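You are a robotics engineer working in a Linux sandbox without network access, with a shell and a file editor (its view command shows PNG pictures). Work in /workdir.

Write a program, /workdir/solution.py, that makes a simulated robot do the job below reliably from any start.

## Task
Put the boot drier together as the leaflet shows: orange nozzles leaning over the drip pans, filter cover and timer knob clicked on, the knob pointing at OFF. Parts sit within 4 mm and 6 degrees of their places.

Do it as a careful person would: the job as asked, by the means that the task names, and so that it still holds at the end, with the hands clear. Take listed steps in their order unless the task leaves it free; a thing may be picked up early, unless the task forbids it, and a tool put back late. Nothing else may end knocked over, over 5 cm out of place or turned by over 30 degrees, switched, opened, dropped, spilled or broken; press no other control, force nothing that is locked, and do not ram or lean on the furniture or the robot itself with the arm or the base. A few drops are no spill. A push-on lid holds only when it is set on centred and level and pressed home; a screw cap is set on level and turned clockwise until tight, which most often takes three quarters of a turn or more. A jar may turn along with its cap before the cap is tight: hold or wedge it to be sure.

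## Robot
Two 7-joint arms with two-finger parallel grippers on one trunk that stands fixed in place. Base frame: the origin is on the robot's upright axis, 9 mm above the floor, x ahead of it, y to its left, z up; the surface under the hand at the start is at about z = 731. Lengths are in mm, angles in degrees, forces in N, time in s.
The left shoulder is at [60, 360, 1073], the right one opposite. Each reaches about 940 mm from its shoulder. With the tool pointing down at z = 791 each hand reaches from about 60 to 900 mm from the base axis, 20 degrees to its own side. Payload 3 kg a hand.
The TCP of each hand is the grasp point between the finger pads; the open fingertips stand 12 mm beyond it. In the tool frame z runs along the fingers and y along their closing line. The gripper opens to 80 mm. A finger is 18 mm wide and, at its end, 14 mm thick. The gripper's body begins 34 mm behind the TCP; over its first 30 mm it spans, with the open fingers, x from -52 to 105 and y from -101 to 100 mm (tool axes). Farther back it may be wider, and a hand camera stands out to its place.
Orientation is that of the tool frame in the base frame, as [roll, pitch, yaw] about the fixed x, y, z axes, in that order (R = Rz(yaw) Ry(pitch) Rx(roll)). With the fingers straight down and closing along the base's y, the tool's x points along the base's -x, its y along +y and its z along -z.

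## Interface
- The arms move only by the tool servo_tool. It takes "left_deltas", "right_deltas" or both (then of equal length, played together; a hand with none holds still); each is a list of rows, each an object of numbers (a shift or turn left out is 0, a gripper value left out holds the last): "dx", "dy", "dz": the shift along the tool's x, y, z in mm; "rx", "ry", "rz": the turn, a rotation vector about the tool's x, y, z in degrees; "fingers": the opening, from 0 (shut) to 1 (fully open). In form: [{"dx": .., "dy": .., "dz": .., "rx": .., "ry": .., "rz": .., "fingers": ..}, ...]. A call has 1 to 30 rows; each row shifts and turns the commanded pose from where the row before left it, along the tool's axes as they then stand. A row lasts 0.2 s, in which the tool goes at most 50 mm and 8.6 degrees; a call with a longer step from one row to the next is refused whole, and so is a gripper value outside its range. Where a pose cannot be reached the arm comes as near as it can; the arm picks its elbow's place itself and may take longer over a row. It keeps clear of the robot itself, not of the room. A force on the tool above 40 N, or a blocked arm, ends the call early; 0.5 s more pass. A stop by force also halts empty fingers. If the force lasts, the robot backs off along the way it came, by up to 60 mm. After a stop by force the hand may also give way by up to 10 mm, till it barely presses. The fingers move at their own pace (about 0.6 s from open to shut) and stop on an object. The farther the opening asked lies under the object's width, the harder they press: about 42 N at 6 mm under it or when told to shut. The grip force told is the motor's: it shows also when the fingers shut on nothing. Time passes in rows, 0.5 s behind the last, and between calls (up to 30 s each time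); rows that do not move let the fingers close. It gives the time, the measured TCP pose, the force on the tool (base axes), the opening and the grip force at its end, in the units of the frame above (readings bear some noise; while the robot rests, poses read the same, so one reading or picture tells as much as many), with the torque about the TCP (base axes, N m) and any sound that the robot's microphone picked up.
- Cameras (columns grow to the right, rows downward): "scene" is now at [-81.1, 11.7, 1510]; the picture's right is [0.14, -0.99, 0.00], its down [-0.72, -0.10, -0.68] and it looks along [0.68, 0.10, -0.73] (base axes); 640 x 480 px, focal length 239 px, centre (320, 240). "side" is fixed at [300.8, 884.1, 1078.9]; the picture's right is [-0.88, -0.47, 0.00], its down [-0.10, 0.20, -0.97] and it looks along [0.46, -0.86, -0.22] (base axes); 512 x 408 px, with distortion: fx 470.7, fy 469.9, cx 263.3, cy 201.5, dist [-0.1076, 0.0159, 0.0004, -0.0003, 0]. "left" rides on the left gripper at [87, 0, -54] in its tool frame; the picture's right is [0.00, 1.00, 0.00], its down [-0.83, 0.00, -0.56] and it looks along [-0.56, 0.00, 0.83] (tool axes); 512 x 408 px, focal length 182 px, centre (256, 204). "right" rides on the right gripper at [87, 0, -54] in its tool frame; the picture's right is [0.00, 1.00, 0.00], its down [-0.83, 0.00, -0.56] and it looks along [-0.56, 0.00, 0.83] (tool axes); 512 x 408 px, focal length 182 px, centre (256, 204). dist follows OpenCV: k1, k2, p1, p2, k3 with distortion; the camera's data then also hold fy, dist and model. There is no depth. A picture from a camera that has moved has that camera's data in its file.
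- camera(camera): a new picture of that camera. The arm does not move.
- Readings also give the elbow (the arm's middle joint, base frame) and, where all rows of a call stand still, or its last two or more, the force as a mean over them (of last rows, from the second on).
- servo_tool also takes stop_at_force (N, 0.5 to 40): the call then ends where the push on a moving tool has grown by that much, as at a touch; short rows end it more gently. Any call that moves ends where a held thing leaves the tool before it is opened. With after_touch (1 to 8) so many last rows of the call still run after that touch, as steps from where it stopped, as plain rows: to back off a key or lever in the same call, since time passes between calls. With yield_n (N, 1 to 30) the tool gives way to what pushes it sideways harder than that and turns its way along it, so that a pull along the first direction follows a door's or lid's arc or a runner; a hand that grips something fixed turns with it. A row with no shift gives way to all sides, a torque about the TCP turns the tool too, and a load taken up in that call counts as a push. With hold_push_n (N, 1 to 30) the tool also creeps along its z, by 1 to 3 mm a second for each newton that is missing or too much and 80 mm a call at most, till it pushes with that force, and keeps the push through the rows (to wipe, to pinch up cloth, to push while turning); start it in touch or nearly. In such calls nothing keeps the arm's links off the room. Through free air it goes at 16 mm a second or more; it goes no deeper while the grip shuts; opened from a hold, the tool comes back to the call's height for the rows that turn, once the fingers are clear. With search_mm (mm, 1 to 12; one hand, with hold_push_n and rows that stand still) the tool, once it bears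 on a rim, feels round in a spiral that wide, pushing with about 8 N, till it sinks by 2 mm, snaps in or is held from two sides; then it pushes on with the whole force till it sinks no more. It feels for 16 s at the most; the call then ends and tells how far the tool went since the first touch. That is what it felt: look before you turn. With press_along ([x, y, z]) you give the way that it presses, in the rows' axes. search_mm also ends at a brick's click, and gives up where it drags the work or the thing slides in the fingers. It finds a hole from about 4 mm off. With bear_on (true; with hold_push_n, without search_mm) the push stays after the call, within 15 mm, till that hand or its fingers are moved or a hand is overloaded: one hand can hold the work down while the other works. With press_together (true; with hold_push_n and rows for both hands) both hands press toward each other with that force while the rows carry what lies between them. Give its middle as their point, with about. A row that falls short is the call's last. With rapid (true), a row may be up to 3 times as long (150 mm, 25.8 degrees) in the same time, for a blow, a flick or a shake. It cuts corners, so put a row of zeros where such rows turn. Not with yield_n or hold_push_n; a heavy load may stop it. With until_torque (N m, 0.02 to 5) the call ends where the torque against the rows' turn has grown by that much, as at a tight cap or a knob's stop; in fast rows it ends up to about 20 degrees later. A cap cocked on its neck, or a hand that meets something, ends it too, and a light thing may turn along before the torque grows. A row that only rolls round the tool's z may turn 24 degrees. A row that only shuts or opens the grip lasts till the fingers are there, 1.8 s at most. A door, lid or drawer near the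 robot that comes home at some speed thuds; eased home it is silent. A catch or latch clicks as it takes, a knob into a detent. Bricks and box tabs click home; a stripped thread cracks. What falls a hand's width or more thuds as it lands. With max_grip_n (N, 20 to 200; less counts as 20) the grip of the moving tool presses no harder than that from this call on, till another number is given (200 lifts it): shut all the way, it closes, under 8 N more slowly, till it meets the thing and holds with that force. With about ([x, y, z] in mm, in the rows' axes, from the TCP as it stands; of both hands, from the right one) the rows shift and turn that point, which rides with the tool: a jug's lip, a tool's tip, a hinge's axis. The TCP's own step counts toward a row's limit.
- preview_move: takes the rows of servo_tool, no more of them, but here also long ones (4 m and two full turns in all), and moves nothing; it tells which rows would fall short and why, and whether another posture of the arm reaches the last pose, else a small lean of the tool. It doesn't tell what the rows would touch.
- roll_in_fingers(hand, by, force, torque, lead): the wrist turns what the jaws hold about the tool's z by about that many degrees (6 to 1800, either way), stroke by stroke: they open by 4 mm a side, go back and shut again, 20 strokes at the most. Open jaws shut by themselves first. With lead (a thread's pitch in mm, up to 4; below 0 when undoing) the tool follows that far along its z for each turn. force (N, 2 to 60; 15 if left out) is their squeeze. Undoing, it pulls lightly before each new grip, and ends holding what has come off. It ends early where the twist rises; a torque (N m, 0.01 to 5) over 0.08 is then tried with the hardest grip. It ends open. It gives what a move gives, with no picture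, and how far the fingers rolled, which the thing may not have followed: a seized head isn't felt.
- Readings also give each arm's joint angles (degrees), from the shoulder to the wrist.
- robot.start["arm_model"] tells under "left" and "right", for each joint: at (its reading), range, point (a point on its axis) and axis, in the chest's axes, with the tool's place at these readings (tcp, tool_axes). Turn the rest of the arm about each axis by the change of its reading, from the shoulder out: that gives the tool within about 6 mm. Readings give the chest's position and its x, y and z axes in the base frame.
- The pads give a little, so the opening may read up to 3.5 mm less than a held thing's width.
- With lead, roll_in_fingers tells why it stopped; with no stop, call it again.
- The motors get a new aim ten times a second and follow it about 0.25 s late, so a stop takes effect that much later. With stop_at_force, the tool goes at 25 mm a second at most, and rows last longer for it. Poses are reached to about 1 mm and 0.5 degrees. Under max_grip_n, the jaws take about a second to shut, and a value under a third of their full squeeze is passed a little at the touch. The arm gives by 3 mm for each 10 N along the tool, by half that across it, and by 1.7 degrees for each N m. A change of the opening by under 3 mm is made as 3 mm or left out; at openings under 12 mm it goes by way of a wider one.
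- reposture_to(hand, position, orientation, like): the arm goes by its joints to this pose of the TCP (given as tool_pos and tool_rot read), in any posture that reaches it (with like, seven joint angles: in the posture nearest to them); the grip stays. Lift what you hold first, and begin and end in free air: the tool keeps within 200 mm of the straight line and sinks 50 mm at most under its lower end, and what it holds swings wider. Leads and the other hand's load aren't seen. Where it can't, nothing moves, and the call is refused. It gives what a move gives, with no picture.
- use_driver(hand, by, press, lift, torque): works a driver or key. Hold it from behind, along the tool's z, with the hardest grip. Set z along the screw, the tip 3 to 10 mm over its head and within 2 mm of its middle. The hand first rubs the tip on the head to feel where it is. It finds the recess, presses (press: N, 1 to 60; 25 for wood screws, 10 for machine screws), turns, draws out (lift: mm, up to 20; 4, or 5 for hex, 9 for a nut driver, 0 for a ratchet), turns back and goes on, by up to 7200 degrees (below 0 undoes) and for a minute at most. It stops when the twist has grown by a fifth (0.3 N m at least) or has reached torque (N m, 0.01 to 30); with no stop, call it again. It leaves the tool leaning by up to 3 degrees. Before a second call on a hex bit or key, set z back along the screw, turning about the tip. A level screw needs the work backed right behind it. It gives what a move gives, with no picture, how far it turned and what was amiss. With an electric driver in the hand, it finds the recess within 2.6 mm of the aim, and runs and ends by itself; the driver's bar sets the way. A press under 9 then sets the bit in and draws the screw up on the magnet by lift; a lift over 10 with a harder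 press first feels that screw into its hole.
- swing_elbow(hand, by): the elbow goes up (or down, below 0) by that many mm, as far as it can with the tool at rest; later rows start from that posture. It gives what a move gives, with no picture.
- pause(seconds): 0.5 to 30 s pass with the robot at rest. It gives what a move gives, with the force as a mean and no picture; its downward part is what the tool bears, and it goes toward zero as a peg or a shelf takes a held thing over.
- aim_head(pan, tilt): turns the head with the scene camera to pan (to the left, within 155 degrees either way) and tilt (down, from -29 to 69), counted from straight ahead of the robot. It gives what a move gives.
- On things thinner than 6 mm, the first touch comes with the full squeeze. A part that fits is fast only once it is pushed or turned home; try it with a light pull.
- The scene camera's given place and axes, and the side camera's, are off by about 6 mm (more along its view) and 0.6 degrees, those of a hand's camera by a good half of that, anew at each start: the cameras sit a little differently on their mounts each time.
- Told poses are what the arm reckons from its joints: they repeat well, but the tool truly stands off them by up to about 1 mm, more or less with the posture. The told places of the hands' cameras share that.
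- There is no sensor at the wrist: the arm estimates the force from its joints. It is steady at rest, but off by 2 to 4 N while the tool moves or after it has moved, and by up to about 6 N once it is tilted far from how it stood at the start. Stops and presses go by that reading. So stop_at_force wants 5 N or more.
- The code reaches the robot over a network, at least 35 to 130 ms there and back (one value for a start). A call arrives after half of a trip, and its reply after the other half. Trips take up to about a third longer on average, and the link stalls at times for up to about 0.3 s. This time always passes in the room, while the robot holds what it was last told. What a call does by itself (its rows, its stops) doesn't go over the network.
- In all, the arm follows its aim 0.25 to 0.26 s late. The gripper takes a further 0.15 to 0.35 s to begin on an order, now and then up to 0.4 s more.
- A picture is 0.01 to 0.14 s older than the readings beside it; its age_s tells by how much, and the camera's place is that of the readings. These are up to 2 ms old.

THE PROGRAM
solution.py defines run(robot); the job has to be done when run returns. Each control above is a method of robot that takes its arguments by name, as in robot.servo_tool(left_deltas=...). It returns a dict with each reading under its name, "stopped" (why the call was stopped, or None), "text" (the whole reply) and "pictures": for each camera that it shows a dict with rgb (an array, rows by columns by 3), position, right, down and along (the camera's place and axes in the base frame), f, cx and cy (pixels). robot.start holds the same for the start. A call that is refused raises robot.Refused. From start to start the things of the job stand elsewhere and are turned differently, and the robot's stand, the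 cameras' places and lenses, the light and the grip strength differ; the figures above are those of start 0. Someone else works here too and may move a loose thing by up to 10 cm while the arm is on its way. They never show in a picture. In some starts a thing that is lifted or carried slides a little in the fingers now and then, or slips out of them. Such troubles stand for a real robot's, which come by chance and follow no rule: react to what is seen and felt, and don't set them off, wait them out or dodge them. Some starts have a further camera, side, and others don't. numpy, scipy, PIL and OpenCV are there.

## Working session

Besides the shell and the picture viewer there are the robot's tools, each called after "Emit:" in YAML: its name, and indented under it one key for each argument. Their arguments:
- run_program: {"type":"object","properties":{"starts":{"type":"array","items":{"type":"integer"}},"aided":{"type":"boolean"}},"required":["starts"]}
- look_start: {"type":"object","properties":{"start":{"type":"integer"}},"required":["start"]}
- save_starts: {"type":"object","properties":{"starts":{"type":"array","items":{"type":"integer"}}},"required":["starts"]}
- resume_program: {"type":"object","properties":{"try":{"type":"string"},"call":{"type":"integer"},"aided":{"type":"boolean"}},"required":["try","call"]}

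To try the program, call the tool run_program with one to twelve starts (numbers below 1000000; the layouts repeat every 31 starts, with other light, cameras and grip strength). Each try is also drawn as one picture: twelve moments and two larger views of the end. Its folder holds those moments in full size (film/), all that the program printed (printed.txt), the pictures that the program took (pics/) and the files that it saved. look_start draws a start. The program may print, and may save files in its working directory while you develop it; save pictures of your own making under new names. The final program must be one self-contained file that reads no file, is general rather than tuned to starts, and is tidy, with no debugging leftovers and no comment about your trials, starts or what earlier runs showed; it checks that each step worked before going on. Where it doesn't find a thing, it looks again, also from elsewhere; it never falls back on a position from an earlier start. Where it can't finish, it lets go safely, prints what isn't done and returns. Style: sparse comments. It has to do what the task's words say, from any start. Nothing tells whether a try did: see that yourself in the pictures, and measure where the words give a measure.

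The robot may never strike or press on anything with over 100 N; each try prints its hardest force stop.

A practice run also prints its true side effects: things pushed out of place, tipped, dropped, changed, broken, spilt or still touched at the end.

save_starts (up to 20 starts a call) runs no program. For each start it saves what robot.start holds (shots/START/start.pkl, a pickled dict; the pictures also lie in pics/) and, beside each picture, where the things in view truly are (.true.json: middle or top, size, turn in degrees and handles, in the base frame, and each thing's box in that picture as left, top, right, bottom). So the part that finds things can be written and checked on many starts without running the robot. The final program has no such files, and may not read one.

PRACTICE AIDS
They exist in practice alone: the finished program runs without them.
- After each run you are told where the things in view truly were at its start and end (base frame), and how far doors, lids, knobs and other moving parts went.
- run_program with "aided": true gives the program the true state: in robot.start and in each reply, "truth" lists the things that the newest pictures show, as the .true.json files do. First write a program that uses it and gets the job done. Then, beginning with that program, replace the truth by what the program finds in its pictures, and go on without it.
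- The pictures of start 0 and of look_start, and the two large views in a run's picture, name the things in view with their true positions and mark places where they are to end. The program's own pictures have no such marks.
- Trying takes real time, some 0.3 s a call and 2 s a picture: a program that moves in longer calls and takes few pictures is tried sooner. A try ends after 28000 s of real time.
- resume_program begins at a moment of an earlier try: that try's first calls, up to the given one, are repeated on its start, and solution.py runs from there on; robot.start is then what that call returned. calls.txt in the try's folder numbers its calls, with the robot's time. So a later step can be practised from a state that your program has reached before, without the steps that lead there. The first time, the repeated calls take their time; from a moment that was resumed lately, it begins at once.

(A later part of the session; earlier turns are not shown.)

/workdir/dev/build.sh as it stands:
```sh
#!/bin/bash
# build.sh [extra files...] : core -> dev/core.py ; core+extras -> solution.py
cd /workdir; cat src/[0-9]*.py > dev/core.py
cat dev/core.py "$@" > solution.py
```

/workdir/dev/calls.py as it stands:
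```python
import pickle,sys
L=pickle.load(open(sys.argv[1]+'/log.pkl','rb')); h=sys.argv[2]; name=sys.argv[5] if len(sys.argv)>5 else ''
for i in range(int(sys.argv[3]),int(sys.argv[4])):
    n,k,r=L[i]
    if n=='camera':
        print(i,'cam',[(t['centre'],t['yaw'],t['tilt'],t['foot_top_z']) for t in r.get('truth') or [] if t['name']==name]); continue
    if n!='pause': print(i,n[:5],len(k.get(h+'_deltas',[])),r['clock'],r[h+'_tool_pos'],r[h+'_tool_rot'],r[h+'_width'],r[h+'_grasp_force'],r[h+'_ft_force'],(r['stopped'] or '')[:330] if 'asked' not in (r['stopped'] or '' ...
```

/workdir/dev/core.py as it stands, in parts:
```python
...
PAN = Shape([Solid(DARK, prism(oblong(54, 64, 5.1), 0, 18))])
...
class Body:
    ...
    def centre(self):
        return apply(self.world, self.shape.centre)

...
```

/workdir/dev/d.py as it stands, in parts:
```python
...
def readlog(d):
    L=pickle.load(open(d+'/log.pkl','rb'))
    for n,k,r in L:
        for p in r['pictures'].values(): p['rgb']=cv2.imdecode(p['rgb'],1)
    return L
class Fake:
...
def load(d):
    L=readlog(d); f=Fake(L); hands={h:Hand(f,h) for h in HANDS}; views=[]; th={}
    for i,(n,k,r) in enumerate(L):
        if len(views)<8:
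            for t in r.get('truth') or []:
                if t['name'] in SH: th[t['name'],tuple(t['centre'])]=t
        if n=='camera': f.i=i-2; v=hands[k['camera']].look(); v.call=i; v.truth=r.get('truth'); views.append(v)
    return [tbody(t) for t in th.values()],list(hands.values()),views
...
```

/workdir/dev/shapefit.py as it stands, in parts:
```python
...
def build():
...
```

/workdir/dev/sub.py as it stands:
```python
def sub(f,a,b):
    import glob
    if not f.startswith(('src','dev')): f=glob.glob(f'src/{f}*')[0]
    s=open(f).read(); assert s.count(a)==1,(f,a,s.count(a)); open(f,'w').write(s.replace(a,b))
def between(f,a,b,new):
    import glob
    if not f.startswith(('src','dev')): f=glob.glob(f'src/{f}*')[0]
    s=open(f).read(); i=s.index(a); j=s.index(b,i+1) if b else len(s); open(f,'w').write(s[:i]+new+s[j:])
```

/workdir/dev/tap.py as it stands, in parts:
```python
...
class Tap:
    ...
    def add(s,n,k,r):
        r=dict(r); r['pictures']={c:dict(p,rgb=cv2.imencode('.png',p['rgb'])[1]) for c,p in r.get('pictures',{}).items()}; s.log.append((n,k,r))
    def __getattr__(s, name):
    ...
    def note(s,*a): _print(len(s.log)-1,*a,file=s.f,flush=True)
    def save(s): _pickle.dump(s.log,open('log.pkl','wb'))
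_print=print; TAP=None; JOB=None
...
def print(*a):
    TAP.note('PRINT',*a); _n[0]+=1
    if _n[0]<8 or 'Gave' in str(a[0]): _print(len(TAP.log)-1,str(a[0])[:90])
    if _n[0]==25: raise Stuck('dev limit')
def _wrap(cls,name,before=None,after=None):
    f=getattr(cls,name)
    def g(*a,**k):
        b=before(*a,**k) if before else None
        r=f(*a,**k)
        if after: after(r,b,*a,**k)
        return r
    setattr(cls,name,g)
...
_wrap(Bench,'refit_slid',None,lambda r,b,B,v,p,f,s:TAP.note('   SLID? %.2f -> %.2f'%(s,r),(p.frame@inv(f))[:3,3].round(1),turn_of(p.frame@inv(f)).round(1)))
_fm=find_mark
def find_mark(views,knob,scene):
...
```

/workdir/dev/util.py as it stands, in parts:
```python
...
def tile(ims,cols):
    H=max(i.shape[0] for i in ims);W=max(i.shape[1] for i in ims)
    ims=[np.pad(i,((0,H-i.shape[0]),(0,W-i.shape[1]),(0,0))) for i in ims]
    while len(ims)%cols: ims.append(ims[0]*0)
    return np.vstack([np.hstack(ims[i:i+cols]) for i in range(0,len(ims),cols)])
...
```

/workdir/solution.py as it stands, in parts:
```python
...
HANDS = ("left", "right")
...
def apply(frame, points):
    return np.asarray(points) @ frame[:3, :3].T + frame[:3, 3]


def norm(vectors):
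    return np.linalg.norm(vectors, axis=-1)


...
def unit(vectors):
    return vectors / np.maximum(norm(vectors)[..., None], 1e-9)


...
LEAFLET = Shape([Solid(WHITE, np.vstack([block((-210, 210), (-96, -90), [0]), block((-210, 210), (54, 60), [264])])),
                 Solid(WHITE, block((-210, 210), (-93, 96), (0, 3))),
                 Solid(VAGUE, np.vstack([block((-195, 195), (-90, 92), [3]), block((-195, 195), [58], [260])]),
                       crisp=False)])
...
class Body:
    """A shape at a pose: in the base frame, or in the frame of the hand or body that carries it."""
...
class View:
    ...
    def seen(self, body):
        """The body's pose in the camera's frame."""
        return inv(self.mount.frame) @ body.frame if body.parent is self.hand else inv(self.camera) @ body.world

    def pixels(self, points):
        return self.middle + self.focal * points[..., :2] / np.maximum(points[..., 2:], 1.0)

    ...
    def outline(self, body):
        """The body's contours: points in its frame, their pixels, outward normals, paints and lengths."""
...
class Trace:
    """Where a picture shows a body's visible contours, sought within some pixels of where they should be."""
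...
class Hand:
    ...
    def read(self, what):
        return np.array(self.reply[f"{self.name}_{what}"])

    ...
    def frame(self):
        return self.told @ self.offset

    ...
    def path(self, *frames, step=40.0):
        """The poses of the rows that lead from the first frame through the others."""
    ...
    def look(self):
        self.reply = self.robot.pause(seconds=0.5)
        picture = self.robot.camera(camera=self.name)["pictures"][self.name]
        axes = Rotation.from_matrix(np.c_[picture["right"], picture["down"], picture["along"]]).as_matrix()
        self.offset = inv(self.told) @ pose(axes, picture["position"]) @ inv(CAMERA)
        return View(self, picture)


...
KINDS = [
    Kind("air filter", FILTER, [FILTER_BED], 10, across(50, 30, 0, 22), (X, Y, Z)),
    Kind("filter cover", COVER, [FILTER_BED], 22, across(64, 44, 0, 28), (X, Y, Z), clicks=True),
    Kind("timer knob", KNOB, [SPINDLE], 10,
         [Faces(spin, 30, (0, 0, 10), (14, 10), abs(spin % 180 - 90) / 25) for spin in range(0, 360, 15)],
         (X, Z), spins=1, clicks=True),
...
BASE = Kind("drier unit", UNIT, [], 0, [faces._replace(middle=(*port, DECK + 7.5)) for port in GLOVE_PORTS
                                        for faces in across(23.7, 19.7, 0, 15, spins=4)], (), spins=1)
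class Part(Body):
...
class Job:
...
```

```bash
cd /workdir && export OMP_NUM_THREADS=1 && cat > dev/snap.py <<'E'
def snapshot(J):
    B=J.bench
    return dict(height=B.height,unit=B.unit.frame,leaflet=B.leaflet.frame,ground=B.ground,seats=[(KINDS.index(s.kind),s.frame) for s in B.seats],
      parts=[(KINDS.index(p.kind),p.frame,'u' if p.parent is B.unit else p.parent.name if p.parent else None,B.seats.index(p.seat) if p.seat else None) for p in B.parts],
      clues=list(B.clues),clicked=[KINDS.index(k) for k in B.clicked],hand=J.hand.name,mounts=[h.mount.frame for h in J.hands],offsets=[h.offset for h in J.hands])
def restore(J,S):
    B=J.bench; H={h.name:h for h in J.hands}; B.height=S['height']; B.unit=Part(BASE,S['unit']); B.leaflet=Body(LEAFLET,S['leaflet']); B.ground=S['ground']
    B.seats=[Part(KINDS[k],min(KINDS[k].seats,key=lambda s:abs(s-f).sum()),B.unit) for k,f in S['seats']]; B.parts=[]; J.load=None
    for k,f,par,seat in S['parts']:
        p=Part(KINDS[k],f,B.unit if par=='u' else H.get(par)); p.seat=None if seat is None else B.seats[seat]; B.parts.append(p)
        if par in H: J.load=p
    B.clues=list(S['clues']); B.clicked={KINDS[k] for k in S['clicked']}; J.hand=H[S['hand']]
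    for h,m,o in zip(J.hands,S['mounts'],S['offsets']): h.mount.frame=m; h.offset=o
E
PYTHONPATH=dev python - <<'E'
from sub import *
sub('dev/tap.py',"    def save(s): _pickle.dump(s.log,open('log.pkl','wb'))","    def save(s): _pickle.dump(s.log,open('log.pkl','wb')); _pickle.dump(s.states,open('states.pkl','wb'))")
sub('dev/tap.py',"_fm=find_mark","""def _st(tag): return lambda j,*a,**k:TAP.states.__setitem__((len(TAP.log)-1,tag),snapshot(j))
_wrap(Job,'observe',_st('pre'),lambda r,b,j,*a,**k:_st('post')(j))
_wrap(Job,'find_missing',_st('loop'),lambda r,b,j,*a,**k:_st('found')(j))
_fm=find_mark""")
E
cat > dev/mk.sh <<'E'
#!/bin/bash
cd /workdir; dev/build.sh dev/snap.py dev/tap.py "$@"
E
chmod +x dev/mk.sh; dev/mk.sh
cat > dev/replay.py <<'E'
# replay.py run : rebuild states.pkl of an old run from its own solution.py
from d import *
import os
d=os.path.abspath(sys.argv[1]); src=open(d+'/solution.py').read().split('import pickle as _pickle')[0]+open('/workdir/dev/snap.py').read()+open('/workdir/dev/tap.py').read()
L=readlog(d)[:int(sys.argv[2])]; os.makedirs('/tmp/rp'+d[-3:],exist_ok=True); os.chdir('/tmp/rp'+d[-3:]); g={}; exec(src,g); g['Tap'].add=lambda s,n,k,r:s.log.append(0); g['_print']=lambda *a,**k:0; g['run'](Fake(L)); pickle.dump(g['TAP'].states,open(d+'/states.pkl','wb')); print(max(g['TAP'].states))
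E
cat >> dev/d.py <<'E'
exec(open('/workdir/dev/snap.py').read())
class Run:
    def __init__(s,d):
        s.d=d=d if '/' in d else 'runs/%s_start%s'%tuple(d.split('_')); s.L=pickle.load(open(d+'/log.pkl','rb')); s.S=pickle.load(open(d+'/states.pkl','rb')); s.f=Fake(s.L); s.J=Job(s.f); s.B=s.J.bench
    def state(s,call,tag=None):
        k=max((k for k in s.S if k[0]<=call and tag in (None,k[1])),key=first); restore(s.J,s.S[k]); return s.B
    def view(s,call):
        n,k,r=s.L[call]; h=s.J.hands[HANDS.index(k['camera'])]
        for p in r['pictures'].values():
            if p['rgb'].ndim<3: p['rgb']=cv2.imdecode(p['rgb'],1)
        s.f.i=call-2; v=h.look(); v.call=call; v.truth=r.get('truth'); return v
    def views(s,a,b): return [s.view(i) for i in range(a,min(b+1,len(s.L))) if s.L[i][0]=='camera']
    def post(s,call):
        v=s.view(call); s.state(call,'post'); v.frame=v.hand.frame; return v
    def part(s,name,v): return min([b for b in s.B.parts+[s.B.unit] if name in b.kind.name],key=lambda b:norm(b.centre-v.frame[:3,3]))
def crop(v,b,scene,size=330,pad=10,marks=True):
    px=v.pixels(apply(v.seen(b),b.shape.corners)); c=(px.min(0)+px.max(0))/2; h=(px.max(0)-px.min(0)).max()/2+pad; k=size/2/h
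    M=np.array([[-k,0,size/2+k*c[0]],[0,-k,size/2+k*c[1]]]); im=cv2.warpAffine(np.clip(v.rgb[:,:,::-1],0,255).astype(np.uint8),M,(size,size),flags=cv2.INTER_CUBIC); P=lambda q:tuple((M@np.r_[q,1]).round().astype(int))
    if marks:
        for q in v.outline(b)[1]: cv2.circle(im,P(q),1,(0,255,0),-1)
        t=Trace(v,b,scene,2)
        for q,w,l in zip(t.found,t.weight,t.length): cv2.circle(im,P(q),2,(255,0,0) if w>l/3 else (0,0,255),-1)
    return im
E
cat > dev/pv.py <<'E'
from d import *
ims=[]
for a in sys.argv[1:]:
    if ':' not in a: R=Run(a); continue
    c,name=a.split(':'); v=R.post(int(c)); ims.append(crop(v,R.part(name,v),R.B.bodies))
cv2.imwrite('pics/k.png',tile(ims,min(4,len(ims))))
E
(python dev/replay.py runs/013_start12 145; python dev/replay.py runs/013_start7 70; python dev/replay.py runs/013_start11 380) & python dev/replay.py runs/013_start10 240; wait; python dev/pv.py 013_12 111:air 115:air 127:air 013_7 38:air 53:air 013_10 107:cedar 123:cedar 013_12 111:cedar
```

```text
(127, 'post')
(239, 'found')
(53, 'post')
(345, 'loop')
```

View /workdir/pics/k.png

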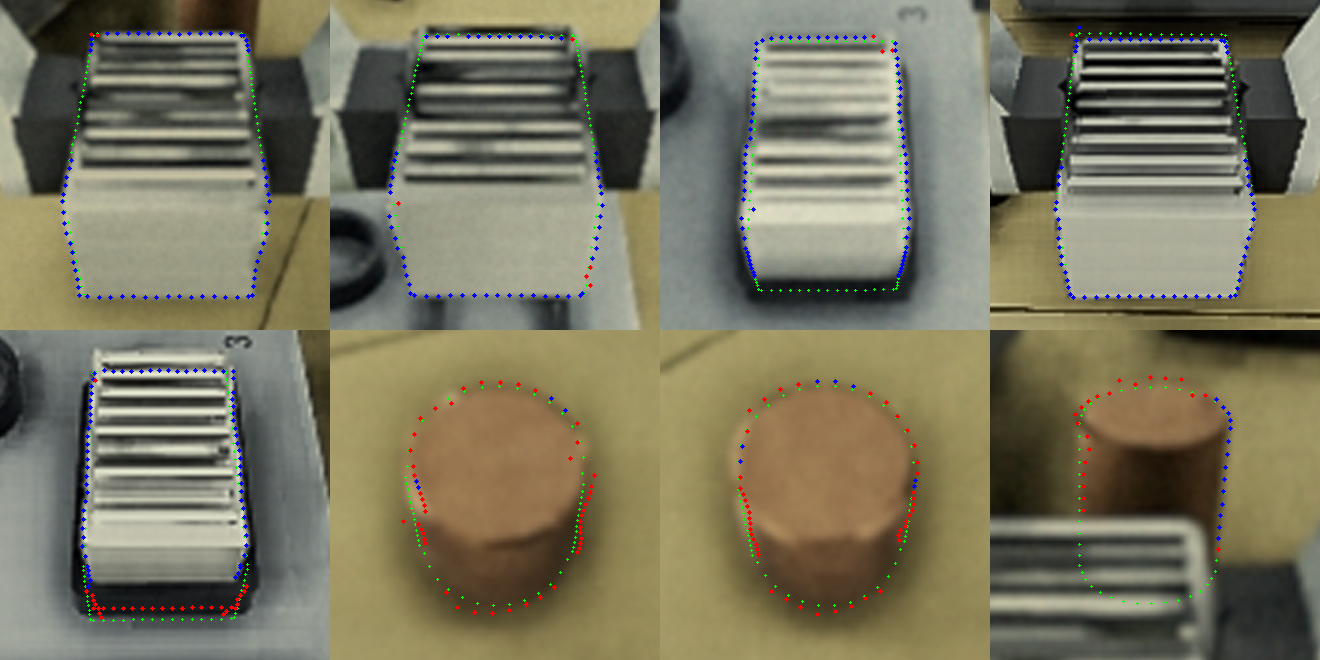

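```bash
cd /workdir && export OMP_NUM_THREADS=1; cat > dev/ex.sh <<'E'
#!/bin/bash
r=${1%_*}; s=${1#*_}; awk -v a=$2 -v b=$3 '$1>=a && $1<=b' /workdir/runs/${r}_start$s/log.txt | cut -c1-${4:-170}; echo
E
chmod +x dev/ex.sh; dev/ex.sh 013_11 128 160; python dev/calls.py runs/013_start11 right 133 140 "drip pan" | cut -c1-250; dev/ex.sh 013_11 336 365;  dev/ex.sh 013_10 203 230; python dev/ev.py 013_start0 013_start10 013_start11 013_start28 | grep calls; grep -h "SLID\|push" runs/013_start{0,10,11,28}/log.txt | awk '{printf "%s | ",$0}' | tr -s ' ' | cut -c1-4500
```

```text
131    see [ 0.6 -0.3 -0.2] U93 co93 pa92 ce86 bd98 gp91 kn72
131    settle ce 0.6 0.0 True
131 CARRY drip pan left cost 29 w 64 76.0 at [ 514. -137.  754.] lean 0 0 seat [-0.  0. 21.]
135    see [ 0.3 -0.7 -0.1] pa83 gd91 bd99
137    grip 2.2 30.1 [1.8 0.1 0.6]
139 PRINT no proper hold on the drip pan
153    see [ 0.8  0.2 -1.4] U55 co84 gd88 no85 bd90 gp87 kn84
153    FOUND [('pa', [516.0, -104.0, 754.0], [-0.0, 0.0, -1.0])] missing [] 0.4s
153 CARRY drip pan right cost 113 w 54 66.0 at [ 516. -104.  754.] lean 0 0 [ 440. -100.  754.] [0. 0. 0.]
156    see [ 0.2  0.7 -1.1] gd52 bd90 pa88
158    grip 53.2 29.7 [ 1.7  0.5 -1.9]

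133 servo 0 257.2 [420.3, -598.1, 1074.1] [-179.9, 0.4, -179.8] 42.2 0.0 [0.4, 0.2, 0.3] 
135 cam [([324.0, 188.0, 755.0], -120.0, 0, [746.0, 764.0]), ([514.0, -136.0, 755.0], 157.0, 0, [746.0, 764.0])]
136 servo 0 261.2 [420.4, -598.2, 1074.1] [-179.9, 0.4, -179.8] 42.2 0.0 [1.4, 0.6, -0.5] 
137 servo 0 262.7 [420.3, -598.2, 1074.1] [-179.9, 0.4, -179.8] 42.2 0.0 [1.3, 0.6, -0.5] 
138 servo 0 264.5 [420.3, -598.2, 1074.1] [-179.9, 0.4, -179.8] 42.2 0.1 [1.3, 0.5, -0.5] 
139 servo 0 266.2 [420.4, -598.2, 1074.0] [-179.9, 0.3, -179.8] 42.2 0.1 [1.4, 0.5, -0.5] 
338    see [-0.6 -0.1 -0.1] bd89 no80
340    grip 44.1 29.8 [1.2 0.  0.1]
343    see [-0.  -0.  -1.6] bd88 no77 ('held', [0.2, -0.1, -0.0], [0.0, -0.0, -0.1])
344    !  3 (left hand): the held thing left the tool; the commanded pose is now the 
344 PRINT the arm was stopped on its way
345 PRINT the boot duct left the fingers
359    see [ 0.2 -0.2  0.3] U54 co88 ce85 no90 kn73 pa93
359    FOUND [] missing ['bd'] 0.3s

205    see [-1.5 -1.4  1.2] gp96 no73 pa85 pa87 ce50
207    grip 25.9 41.4 [-1.8 -0.1 -0.5]
210    see [-1.3 -0.7  1.3] pa84 pa91 ce59 ('held', [-2.0, -0.0, -0.0], [0.0, -0.0, 0.0])
210    SLID? 0.59 -> 0.94 [ 0.4  0.1 -1.3] [-0. -0.  0.]
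211    ! thud 26 (left hand): the held thing left the tool; the commanded pose is now the
211 PRINT the cedar block left the fingers
223    see [ 2.2 -1.7  1.1] U59 gp87 no86 pa74 kn87 co87 pa72
223    FOUND [('ce', [398.0, 118.0, 762.0], [0.0, 0.0, 1.0])] missing [] 0.4s
223 CARRY cedar block left cost 24 w 26 38.0 at [398. 118. 762.] lean 15 15 seat [ 1.4  1.4 20.2]
226    see [-0.9  0.8  0.4] pa86 ce39
226 PRINT the cedar block isn't where it was

013_start0 404 calls 685.2 s 16 carries 6 slid? 16 ['air filter 0.9 z0.7 y0 t3', 'timer knob 0.4 z0.7 y0 t0']
013_start10 583 calls 1050.9 s 26 carries 9 slid? 16 ['air filter 0.5 z2.7 y0 t0', 'cedar block 1.0 z0.7 y0 t180', 'timer knob 0.7 z0.7 y0 t0']
013_start11 500 calls 918.6 s 18 carries 5 slid? 16 ['boot duct 1.6 z0.7 y0 t180', 'drip pan 0.6 z0.7 y0 t180', 'air filter 0.6 z2.7 y0 t0']
013_start28 403 calls 757.5 s 16 carries 6 slid? 15 ['air filter 0.5 z2.7 y-1 t0', 'timer knob 0.4 z0.7 y0 t0']
38 SLID? 0.57 -> 0.71 [-1.4 -0.1 1.7] [-0. 0.9 -0.1] | 45 SLID? 0.70 -> 0.75 [ 0.5 -0.2 -0.8] [ 0.1 0.9 -0.1] | 48 push 10.9 -> 2.4 True [-6.3 2.1 13.4] | 73 push 12.3 -> 1.8 True [-12.4 2.1 25.6] | 87 SLID? 0.67 -> 0.98 [-1. -0. 1.2] [-0. 0.1 0. ] | 97 push 1.2 -> -0.2 True [-13.5 4.4 28.5] | 120 push 8.9 -> 0.8 True [-1.3 -0.1 3.1] | 141 push 0.2 -> 0.2 True [-0.4 0.6 0.8] | 162 push 0.9 -> 0.9 True [0.8 0.7 1.6] | 183 push 1.6 -> 1.6 True [-2.5 1. 5.6] | 207 push 1.6 -> 1.6 True [-1.9 -0.4 1.6] | 220 SLID? 0.16 -> 0.22 [-0.7 -1. 1.6] [ 1.1 9.5 -1.3] | 224 SLID? 0.25 -> 0.44 [ 6.5 0.9 -0.2] [ 1.4 -5.9 -0.9] | 227 SLID? 0.51 -> 0.82 [1.9 0.5 3.3] [ 1.1 -3.3 -0.1] | 249 push 0.0 -> 0.0 True [-1.6 0.3 4.3] | 269 push 1.0 -> 1.0 True [-0.5 0.2 5.2] | 290 push 1.1 -> 1.1 True [ 0.1 -1.2 0.4] | 335 push -0.0 -> -0.0 True [1.1 0.4 3.3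] | 357 push 1.4 -> 1.4 True [-0.4 0. 1.9] | 379 push 0.5 -> 0.5 True [2.7 0.7 4.8] | 38 SLID? 0.69 -> 0.73 [-0.3 -0. -0. ] [ 0. 0. -0.1] | 42 SLID? 0.63 -> 0.67 [ 0. -0.1 -0. ] [ 0. 0. -0.] | 45 SLID? 0.66 -> 0.70 [ 0.1 0.1 -0. ] [ 0. 0. -0.] | 49 push 3.6 -> 3.5 True [-16.3 6.6 29.6] | 73 push 1.8 -> 0.4 True [-10.3 4.1 27. ] | 98 push 8.7 -> -0.8 True [-10.8 8. 28.4] | 210 SLID? 0.59 -> 0.94 [ 0.4 0.1 -1.3] [-0. -0. 0.] | 270 SLID? 0.72 -> 0.76 [ 0.3 -0. 0. ] [ 0. -0. -0.] | 274 push 6.0 -> 6.1 True [-11.3 5.9 29. ] | 288 SLID? 0.67 -> 0.89 [-0.6 0. -0.3] [0.1 1.6 0.3] | 296 push 1.2 -> 1.2 True [-0.7 2.2 0. ] | 311 SLID? 0.43 -> 0.93 [-5.6 0.1 4. ] [-0.3 1.5 0.4] | 319 push 1.5 -> 1.5 True [ 0.5 1.8 -0.3] | 342 push 0.7 -> 0.7 True [-0.8 0.8 0.7] | 365 push 17.9 -> 1.8 True [-1.1 1.2 1.3] | 389 push -0.9 -> -0.9 True [-1.4 0.7 3.1] | 409 push -0.8 -> -0.8 True [-1.7 1.2 4.9] | 429 push 1.0 -> 1.0 True [-0.7 1.3 -0.2] | 519 push 0.8 -> 0.8 True [-1.1 0.5 1.8] | 533 SLID? 0.70 -> 0.74 [-0.1 -0.1 -0. ] [ 0. -0. -0.1] | 541 push 1.0 -> 1.0 True [-2. 0.2 2.4] | 553 SLID? 0.50 -> 0.79 [ 1.3 -0.1 -3. ] [-0.1 -0.7 -0.5] | 561 push 0.6 -> 0.6 True [-1.1 2. 6.2] | 38 SLID? 0.69 -> 0.73 [-0.9 -0. -0. ] [0. 0. 0.1] | 49 push 8.0 -> 4.3 True [ 0. 4.8 28.2] | 74 push 11.6 -> 1.2 True [-15.5 5.6 30.5] | 100 push 11.3 -> -2.8 True [-6.2 -4. 30.3] | 123 SLID? 0.68 -> 0.72 [-0.1 -0. 0. ] [ 0. -0. -0.] | 126 push 3.1 -> 3.1 True [-8.8 3.9 16.7] | 161 SLID? 0.71 -> 0.88 [-1.1 -0.1 0.5] [-0.2 1.5 0.4] | 213 push 4.1 -> 1.7 True [-5.4 -0.7 8.9] | 235 SLID? 0.63 -> 0.86 [-0.7 -0.2 -0. ] [-0.1 1.6 0.2] | 236 push 1.3 -> 1.3 True [ 1.1 -1.5 0.4] | 260 push 15.8 -> 1.4 True [ 1.4 -0.8 0.5] | 284 push 17.7 -> 2.6 True [-4.4 -4.6 15.1] | 307 push 0.6 -> 0.6 True [ 0.8 -0.8 0. ] | 329 push 0.3 ->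 0.3 True [ 2.6 -0.2 3.9] | 396 SLID? 0.63 -> 0.95 [ 0.5 0. -1.3] [-0.1 0.2 0.4] | 406 push 3.3 -> 2.9 True [-4.9 0.1 14.7] | 431 push 21.0 -> 2.8 True [-3.9 -3.7 14.8] | 454 push -1.2 -> -1.2 True [0.9 0.4 1.5] | 478 push 0.2 -> 0.2 True [ 0.6 0.1 -0.6] | 67 SLID? 0.64 -> 0.91 [-1.4 -0. 2.4] [ 0.1 1. -0. ] | 71 SLID? 0.68 -> 0.83 [ 0.7 0.1 -0.8] [-0.1 -0.6 -0.1] | 77 push 2.6 -> 2.8 True [ 2.9 6.4 15.6] | 102 push 10.8 -> 0.7 True [-15.4 6.6 28.6] | 127 push 1.6 -> 0.3 True [-8.2 -8.5 27.8] | 143 SLID? 0.81 -> 0.85 [1.3 0.1 0. ] [-0. 0. -0.] | 148 SLID? 0.64 -> 0.68 [ 0.3 -0.2 -0. ] [ 0. 0. -0.] | 152 push 0.7 -> 0.7 True [ 0.5 2.2 -2.3] | 174 SLID? 0.71 -> 0.89 [-0.9 -0. 0.3] [0.2 0.8 0.1] | 176 push 4.5 -> 0.9 True [ 2.6 0.3 -0.1] | 200 push -0.2 -> -0.2 True [-0.7 -0.1 -0.1] | 224 push 16.3 -> 2.3 True [ 8.4 -0.4 14.8] | 248 push 16.0 -> 1.4 True [-0.4 1.3 0. ] | 270 push 0.9 -> 0.9 True [2.8 0. 3.8] | 293 push 0.8 -> 0.8 True [-1.3 0.6 0.4] | 315 push 0.5 -> 0.5 True [ 2.2 -2.5 2.9] | 337 push 1.4 -> 1.4 True [-0.4 0.4 -0.8] | 359 push 0.3 -> 0.3 True [ 1.3 -1.3 2.7] | 373 SLID? 0.69 -> 0.78 [ 1.1 0.1 -1.1] [ 0.8 -0.4 0.5] | 381 push 0.4 -> 0.4 True [-0.6 0.1 0.1] | 
```

```bash
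cd /workdir && export OMP_NUM_THREADS=1; python dev/calls.py runs/013_start11 left 133 144 "drip pan" | cut -c1-250; dev/ex.sh 013_11 158 216;  python - <<'E'
import pickle
L=pickle.load(open('runs/013_start11/log.pkl','rb'))
for i in range(135,222):
    if L[i][0]=='camera': print(i,[(t['centre'],t['yaw'],t['tilt']) for t in L[i][2]['truth'] if t['name']=='drip pan'])
print(L[137][2]['text'][:0], L[137][2]['stopped'],L[137][2].get('heard'))
E
python - <<'E'
import sys; sys.path.insert(0,'dev')
from d import *
R=Run('013_11'); ims=[]
for c in (135,156,161):
    v=R.post(c); ims.append(crop(v,R.part('pan',v),R.B.bodies,marks=False))
R.state(153,'found')
for v in R.views(140,153)[:3]: ims.append(crop(v,min([p for p in R.B.parts if p.shape is PAN],key=lambda p:p.centre[1]),R.B.bodies,marks=False))
cv2.imwrite('pics/k.png',(255*(tile(ims,3)/255)**0.55).astype(np.uint8))
E
```

```text
133 servo 14 257.2 [513.5, -137.1, 816.9] [180.0, 0.2, 157.0] 76.0 0.0 [2.1, 0.2, 2.0] 
135 cam [([324.0, 188.0, 755.0], -120.0, 0, [746.0, 764.0]), ([514.0, -136.0, 755.0], 157.0, 0, [746.0, 764.0])]
136 servo 7 261.2 [514.6, -136.8, 766.7] [-179.9, -0.3, 156.5] 76.0 0.0 [1.9, 0.1, 0.6] 
137 servo 1 262.7 [514.6, -136.7, 766.8] [-179.9, -0.3, 156.5] 2.2 30.1 [1.8, 0.1, 0.6] 
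138 servo 1 264.5 [514.6, -136.7, 766.8] [-179.9, -0.3, 156.5] 76.0 0.0 [1.8, 0.1, 0.6] 
139 servo 6 266.2 [514.8, -136.6, 816.5] [-179.9, -0.3, 156.5] 76.0 0.1 [0.8, 0.4, 0.3] 
140 servo 9 268.6 [515.3, -135.6, 1073.8] [-179.9, -0.3, 156.5] 76.0 0.1 [0.6, 0.0, -0.4] 
141 servo 26 274.4 [419.0, 600.0, 1073.6] [180.0, -0.2, -179.8] 76.0 0.1 [-0.6, -0.5, -0.1] 
142 servo 0 279.2 [418.8, 599.8, 1073.6] [180.0, -0.2, -179.8] 76.0 0.0 [0.8, 0.7, -0.3] 
158    grip 53.2 29.7 [ 1.7  0.5 -1.9]
161    see [-0.   0.1 -0.5] gd85 bd94 pa71 ('held', [-0.9, -0.1, -0.0], [-0.0, -0.0, 0.2])
161    SLID? 0.71 -> 0.88 [-1.1 -0.1  0.5] [-0.2  1.5  0.4]
165    see [0. 0. 0.] pa93 ('held', [0.1, 0.0, -0.1], [0.0, -0.0, -0.1])
168    see [0. 0. 0.] pa89 ('held', [-0.5, -0.1, 0.1], [0.0, 0.0, -0.1])
173    see [-0.3  0.2 -0.7] pa78
173 CARRY drip pan right cost 92 w 64 76.0 at [ 440. -100.  754.] lean 30 60 [420.   0. 772.] [-7.9  0.  -4.8]
177    see [ 0.4 -0.8 -0.4] pa96 pa93
179    grip 63.1 29.3 [ 2.1 -0.5 -0.6]
182    see [-0.3 -0.2 -0.1] pa96 pa84 ('held', [0.7, -0.0, -0.0], [-0.0, 0.0, 0.1])
186    see [ 0.2 -0.3 -1. ] gd95 pa89 ('held', [-0.1, -0.1, -0.0], [-0.0, 0.0, 0.0])
189    see [-0.2  0.1 -0.7] gd97 pa90 ('held', [-0.0, 0.1, -0.0], [-0.0, 0.0, 0.0])
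194    see [ 0.  -0.2 -1.8] gd95 pa94
194 CARRY drip pan left cost 41 w 64 76.0 at [421.  -0. 772.] lean 45 45 seat [-9.  0. 18.]
199    see [-0.3 -1.   0.1] co98 pa88 kn72 pa94
201    grip 63.8 29.9 [ 3.  -0.8 -0.9]
204    see [-1.3 -1.1  0.5] co99 pa78 kn91 pa98 ('held', [0.5, -0.1, 0.0], [0.1, -0.0, -0.2])
208    see [ 0.3  0.4 -1.4] U56 co68 pa83 ('held', [-0.1, 0.1, -0.0], [-0.0, 0.0, 0.0])
211    see [-0.   0.2 -1. ] U42 pa96 ('held', [0.1, -0.1, 0.0], [0.1, -0.0, -0.2])
213    push 4.1 -> 1.7 True [-5.4 -0.7  8.9]

135 [([324.0, 188.0, 755.0], -120.0, 0), ([514.0, -136.0, 755.0], 157.0, 0)]
144 [([324.0, 188.0, 755.0], -120.0, 0), ([515.0, -104.0, 755.0], 156.0, 0)]
147 [([324.0, 188.0, 755.0], -120.0, 0), ([515.0, -104.0, 755.0], 156.0, 0)]
150 [([324.0, 188.0, 755.0], -120.0, 0), ([515.0, -104.0, 755.0], 156.0, 0)]
153 [([324.0, 188.0, 755.0], -120.0, 0), ([515.0, -104.0, 755.0], 156.0, 0)]
156 [([324.0, 188.0, 755.0], -120.0, 0), ([515.0, -104.0, 755.0], 156.0, 0)]
161 [([324.0, 188.0, 755.0], -120.0, 0), ([515.0, -104.0, 780.0], 156.0, 0)]
165 [([324.0, 188.0, 755.0], -120.0, 0), ([438.0, -99.0, 795.0], 180.0, 1)]
168 [([324.0, 188.0, 755.0], -120.0, 0), ([438.0, -100.0, 763.0], 180.0, 1)]
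173 [([324.0, 188.0, 755.0], -120.0, 0), ([439.0, -100.0, 755.0], -180.0, 0)]
177 [([324.0, 188.0, 755.0], -120.0, 0), ([439.0, -100.0, 755.0], -180.0, 0)]
182 [([324.0, 188.0, 755.0], -120.0, 0), ([439.0, -100.0, 780.0], -180.0, 0)]
186 [([324.0, 188.0, 755.0], -120.0, 0), ([419.0, 0.0, 814.0], 35.0, 90)]
189 [([324.0, 188.0, 755.0], -120.0, 0), ([419.0, 1.0, 782.0], -61.0, 90)]
194 [([324.0, 188.0, 755.0], -120.0, 0), ([420.0, 1.0, 773.0], 60.0, 90)]
199 [([324.0, 188.0, 755.0], -120.0, 0), ([420.0, 1.0, 773.0], 60.0, 90)]
204 [([324.0, 188.0, 755.0], -120.0, 0), ([419.0, 1.0, 798.0], 150.0, 90)]
208 [([324.0, 188.0, 755.0], -120.0, 0), ([674.0, 192.0, 852.0], -107.0, 180)]
211 [([324.0, 188.0, 755.0], -120.0, 0), ([672.0, 192.0, 822.0], -107.0, 179)]
217 [([324.0, 188.0, 755.0], -120.0, 0), ([672.0, 193.0, 808.0], -107.0, 180)]
 None None
```

View /workdir/pics/k.png

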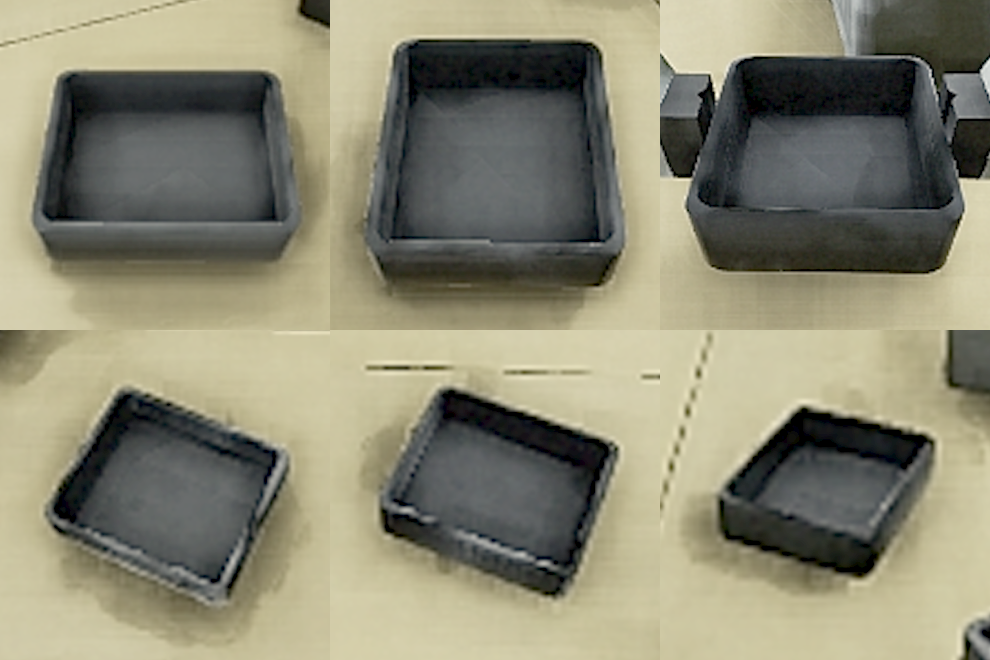

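```bash
cd /workdir && export OMP_NUM_THREADS=1; (python dev/replay.py runs/013_start0 330 & python dev/replay.py runs/013_start10 583; wait); dev/ex.sh 013_0 211 233; python dev/calls.py runs/013_start0 left 215 233 "boot nozzle" | grep cam | cut -c1-100; dev/ex.sh 013_10 430 500 | grep -v "see\|settle.*True"; python dev/pv.py 013_0 215:nozzle 220:nozzle 227:nozzle 013_10 311:pan 553:nozzle 270:cedar 210:cedar 288:pan
```

```text
(329, 'pre')
(565, 'post')
211    see [ 0.1 -0.2  0.2] U91 gd94 bd99 gd87 pa98 pa97 co91 no89 kn82
211    settle gd 0.8 1.2 True
211 CARRY boot nozzle left cost 91 w 31 58.0 at [968. 297. 775.] lean 45 45 [580. 120. 775.] [ -0.  -38.9  83.9]
215    see [0.2 0.3 0.6] bd99 no81
217    grip 28.6 42.0 [-2.2  1.   1.1]
220    see [-0.2  0.3 -0.1] bd99 no16 ('held', [0.0, 0.0, 0.0], [0.0, 0.0, 0.0])
220    SLID? 0.16 -> 0.22 [-0.7 -1.   1.6] [ 1.1  9.5 -1.3]
224    see [-0.6 -0.3 -0.1] pa97 gp97 co92 no24 kn80 ('held', [0.0, 0.0, 0.0], [0.0, 0.0, 0.0])
224    SLID? 0.25 -> 0.44 [ 6.5  0.9 -0.2] [ 1.4 -5.9 -0.9]
227    see [-0.4 -0.1  0.6] pa99 gp97 co94 no51 ('held', [0.0, 0.1, -0.0], [0.2, -0.0, -0.1])
227    SLID? 0.51 -> 0.82 [1.9 0.5 3.3] [ 1.1 -3.3 -0.1]
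232    see [-0.7 -0.8 -0.3] pa98 gp96 co89 no91 kn82
232 CARRY glove paddle left cost 23 w 48.0 60.0 at [ 678. -167.  776.] lean 15 15 seat [-0.  -1.7 72.2]

215 cam [([967.0, 296.0, 776.0], -45.0, 0, [731.0, 821.0]), ([864.0, -285.0, 776.0], -154.0, 0, [731
220 cam [([981.0, 290.0, 801.0], -71.0, 3, [755.0, 848.0]), ([864.0, -285.0, 776.0], -154.0, 0, [731
224 cam [([578.0, 123.0, 814.0], 2.0, 9, [764.0, 865.0]), ([864.0, -285.0, 776.0], -154.0, 0, [731.0
227 cam [([578.0, 120.0, 781.0], 1.0, 4, [734.0, 829.0]), ([864.0, -285.0, 776.0], -154.0, 0, [731.0
232 cam [([578.0, 121.0, 776.0], 3.0, 0, [731.0, 821.0]), ([864.0, -285.0, 776.0], -154.0, 0, [731.0
433 CARRY boot duct right cost 17 w 44 56.0 at [ 745. -135.  796.] lean 15 15 seat [ 1.7 -0.  86.3]
441    grip 43.9 41.2 [-0.4  2.   0.1]
445    !  3 (right hand): the held thing left the tool; the commanded pose is now the
445 PRINT the arm was stopped on its way
446 PRINT the boot duct left the fingers
459    FOUND [('bd', [685.0, -183.0, 771.0], [-0.0, -1.0, 0.0])] missing [] 0.6s
459 CARRY boot duct right cost 60 w 34 46.0 at [ 685. -183.  771.] lean 0 0 [ 460. -100.  771.] [ -0. -13.  80.]
464    grip 34.0 40.2 [-1.3  0.3 -1.3]
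479 CARRY boot duct right cost 45 w 34 46.0 at [ 460. -100.  771.] lean 46 45 [420.   0. 796.] [ 0.   8.6 88.6]
486    grip 34.0 41.3 [ 1.2 -0.7 -2.2]
```

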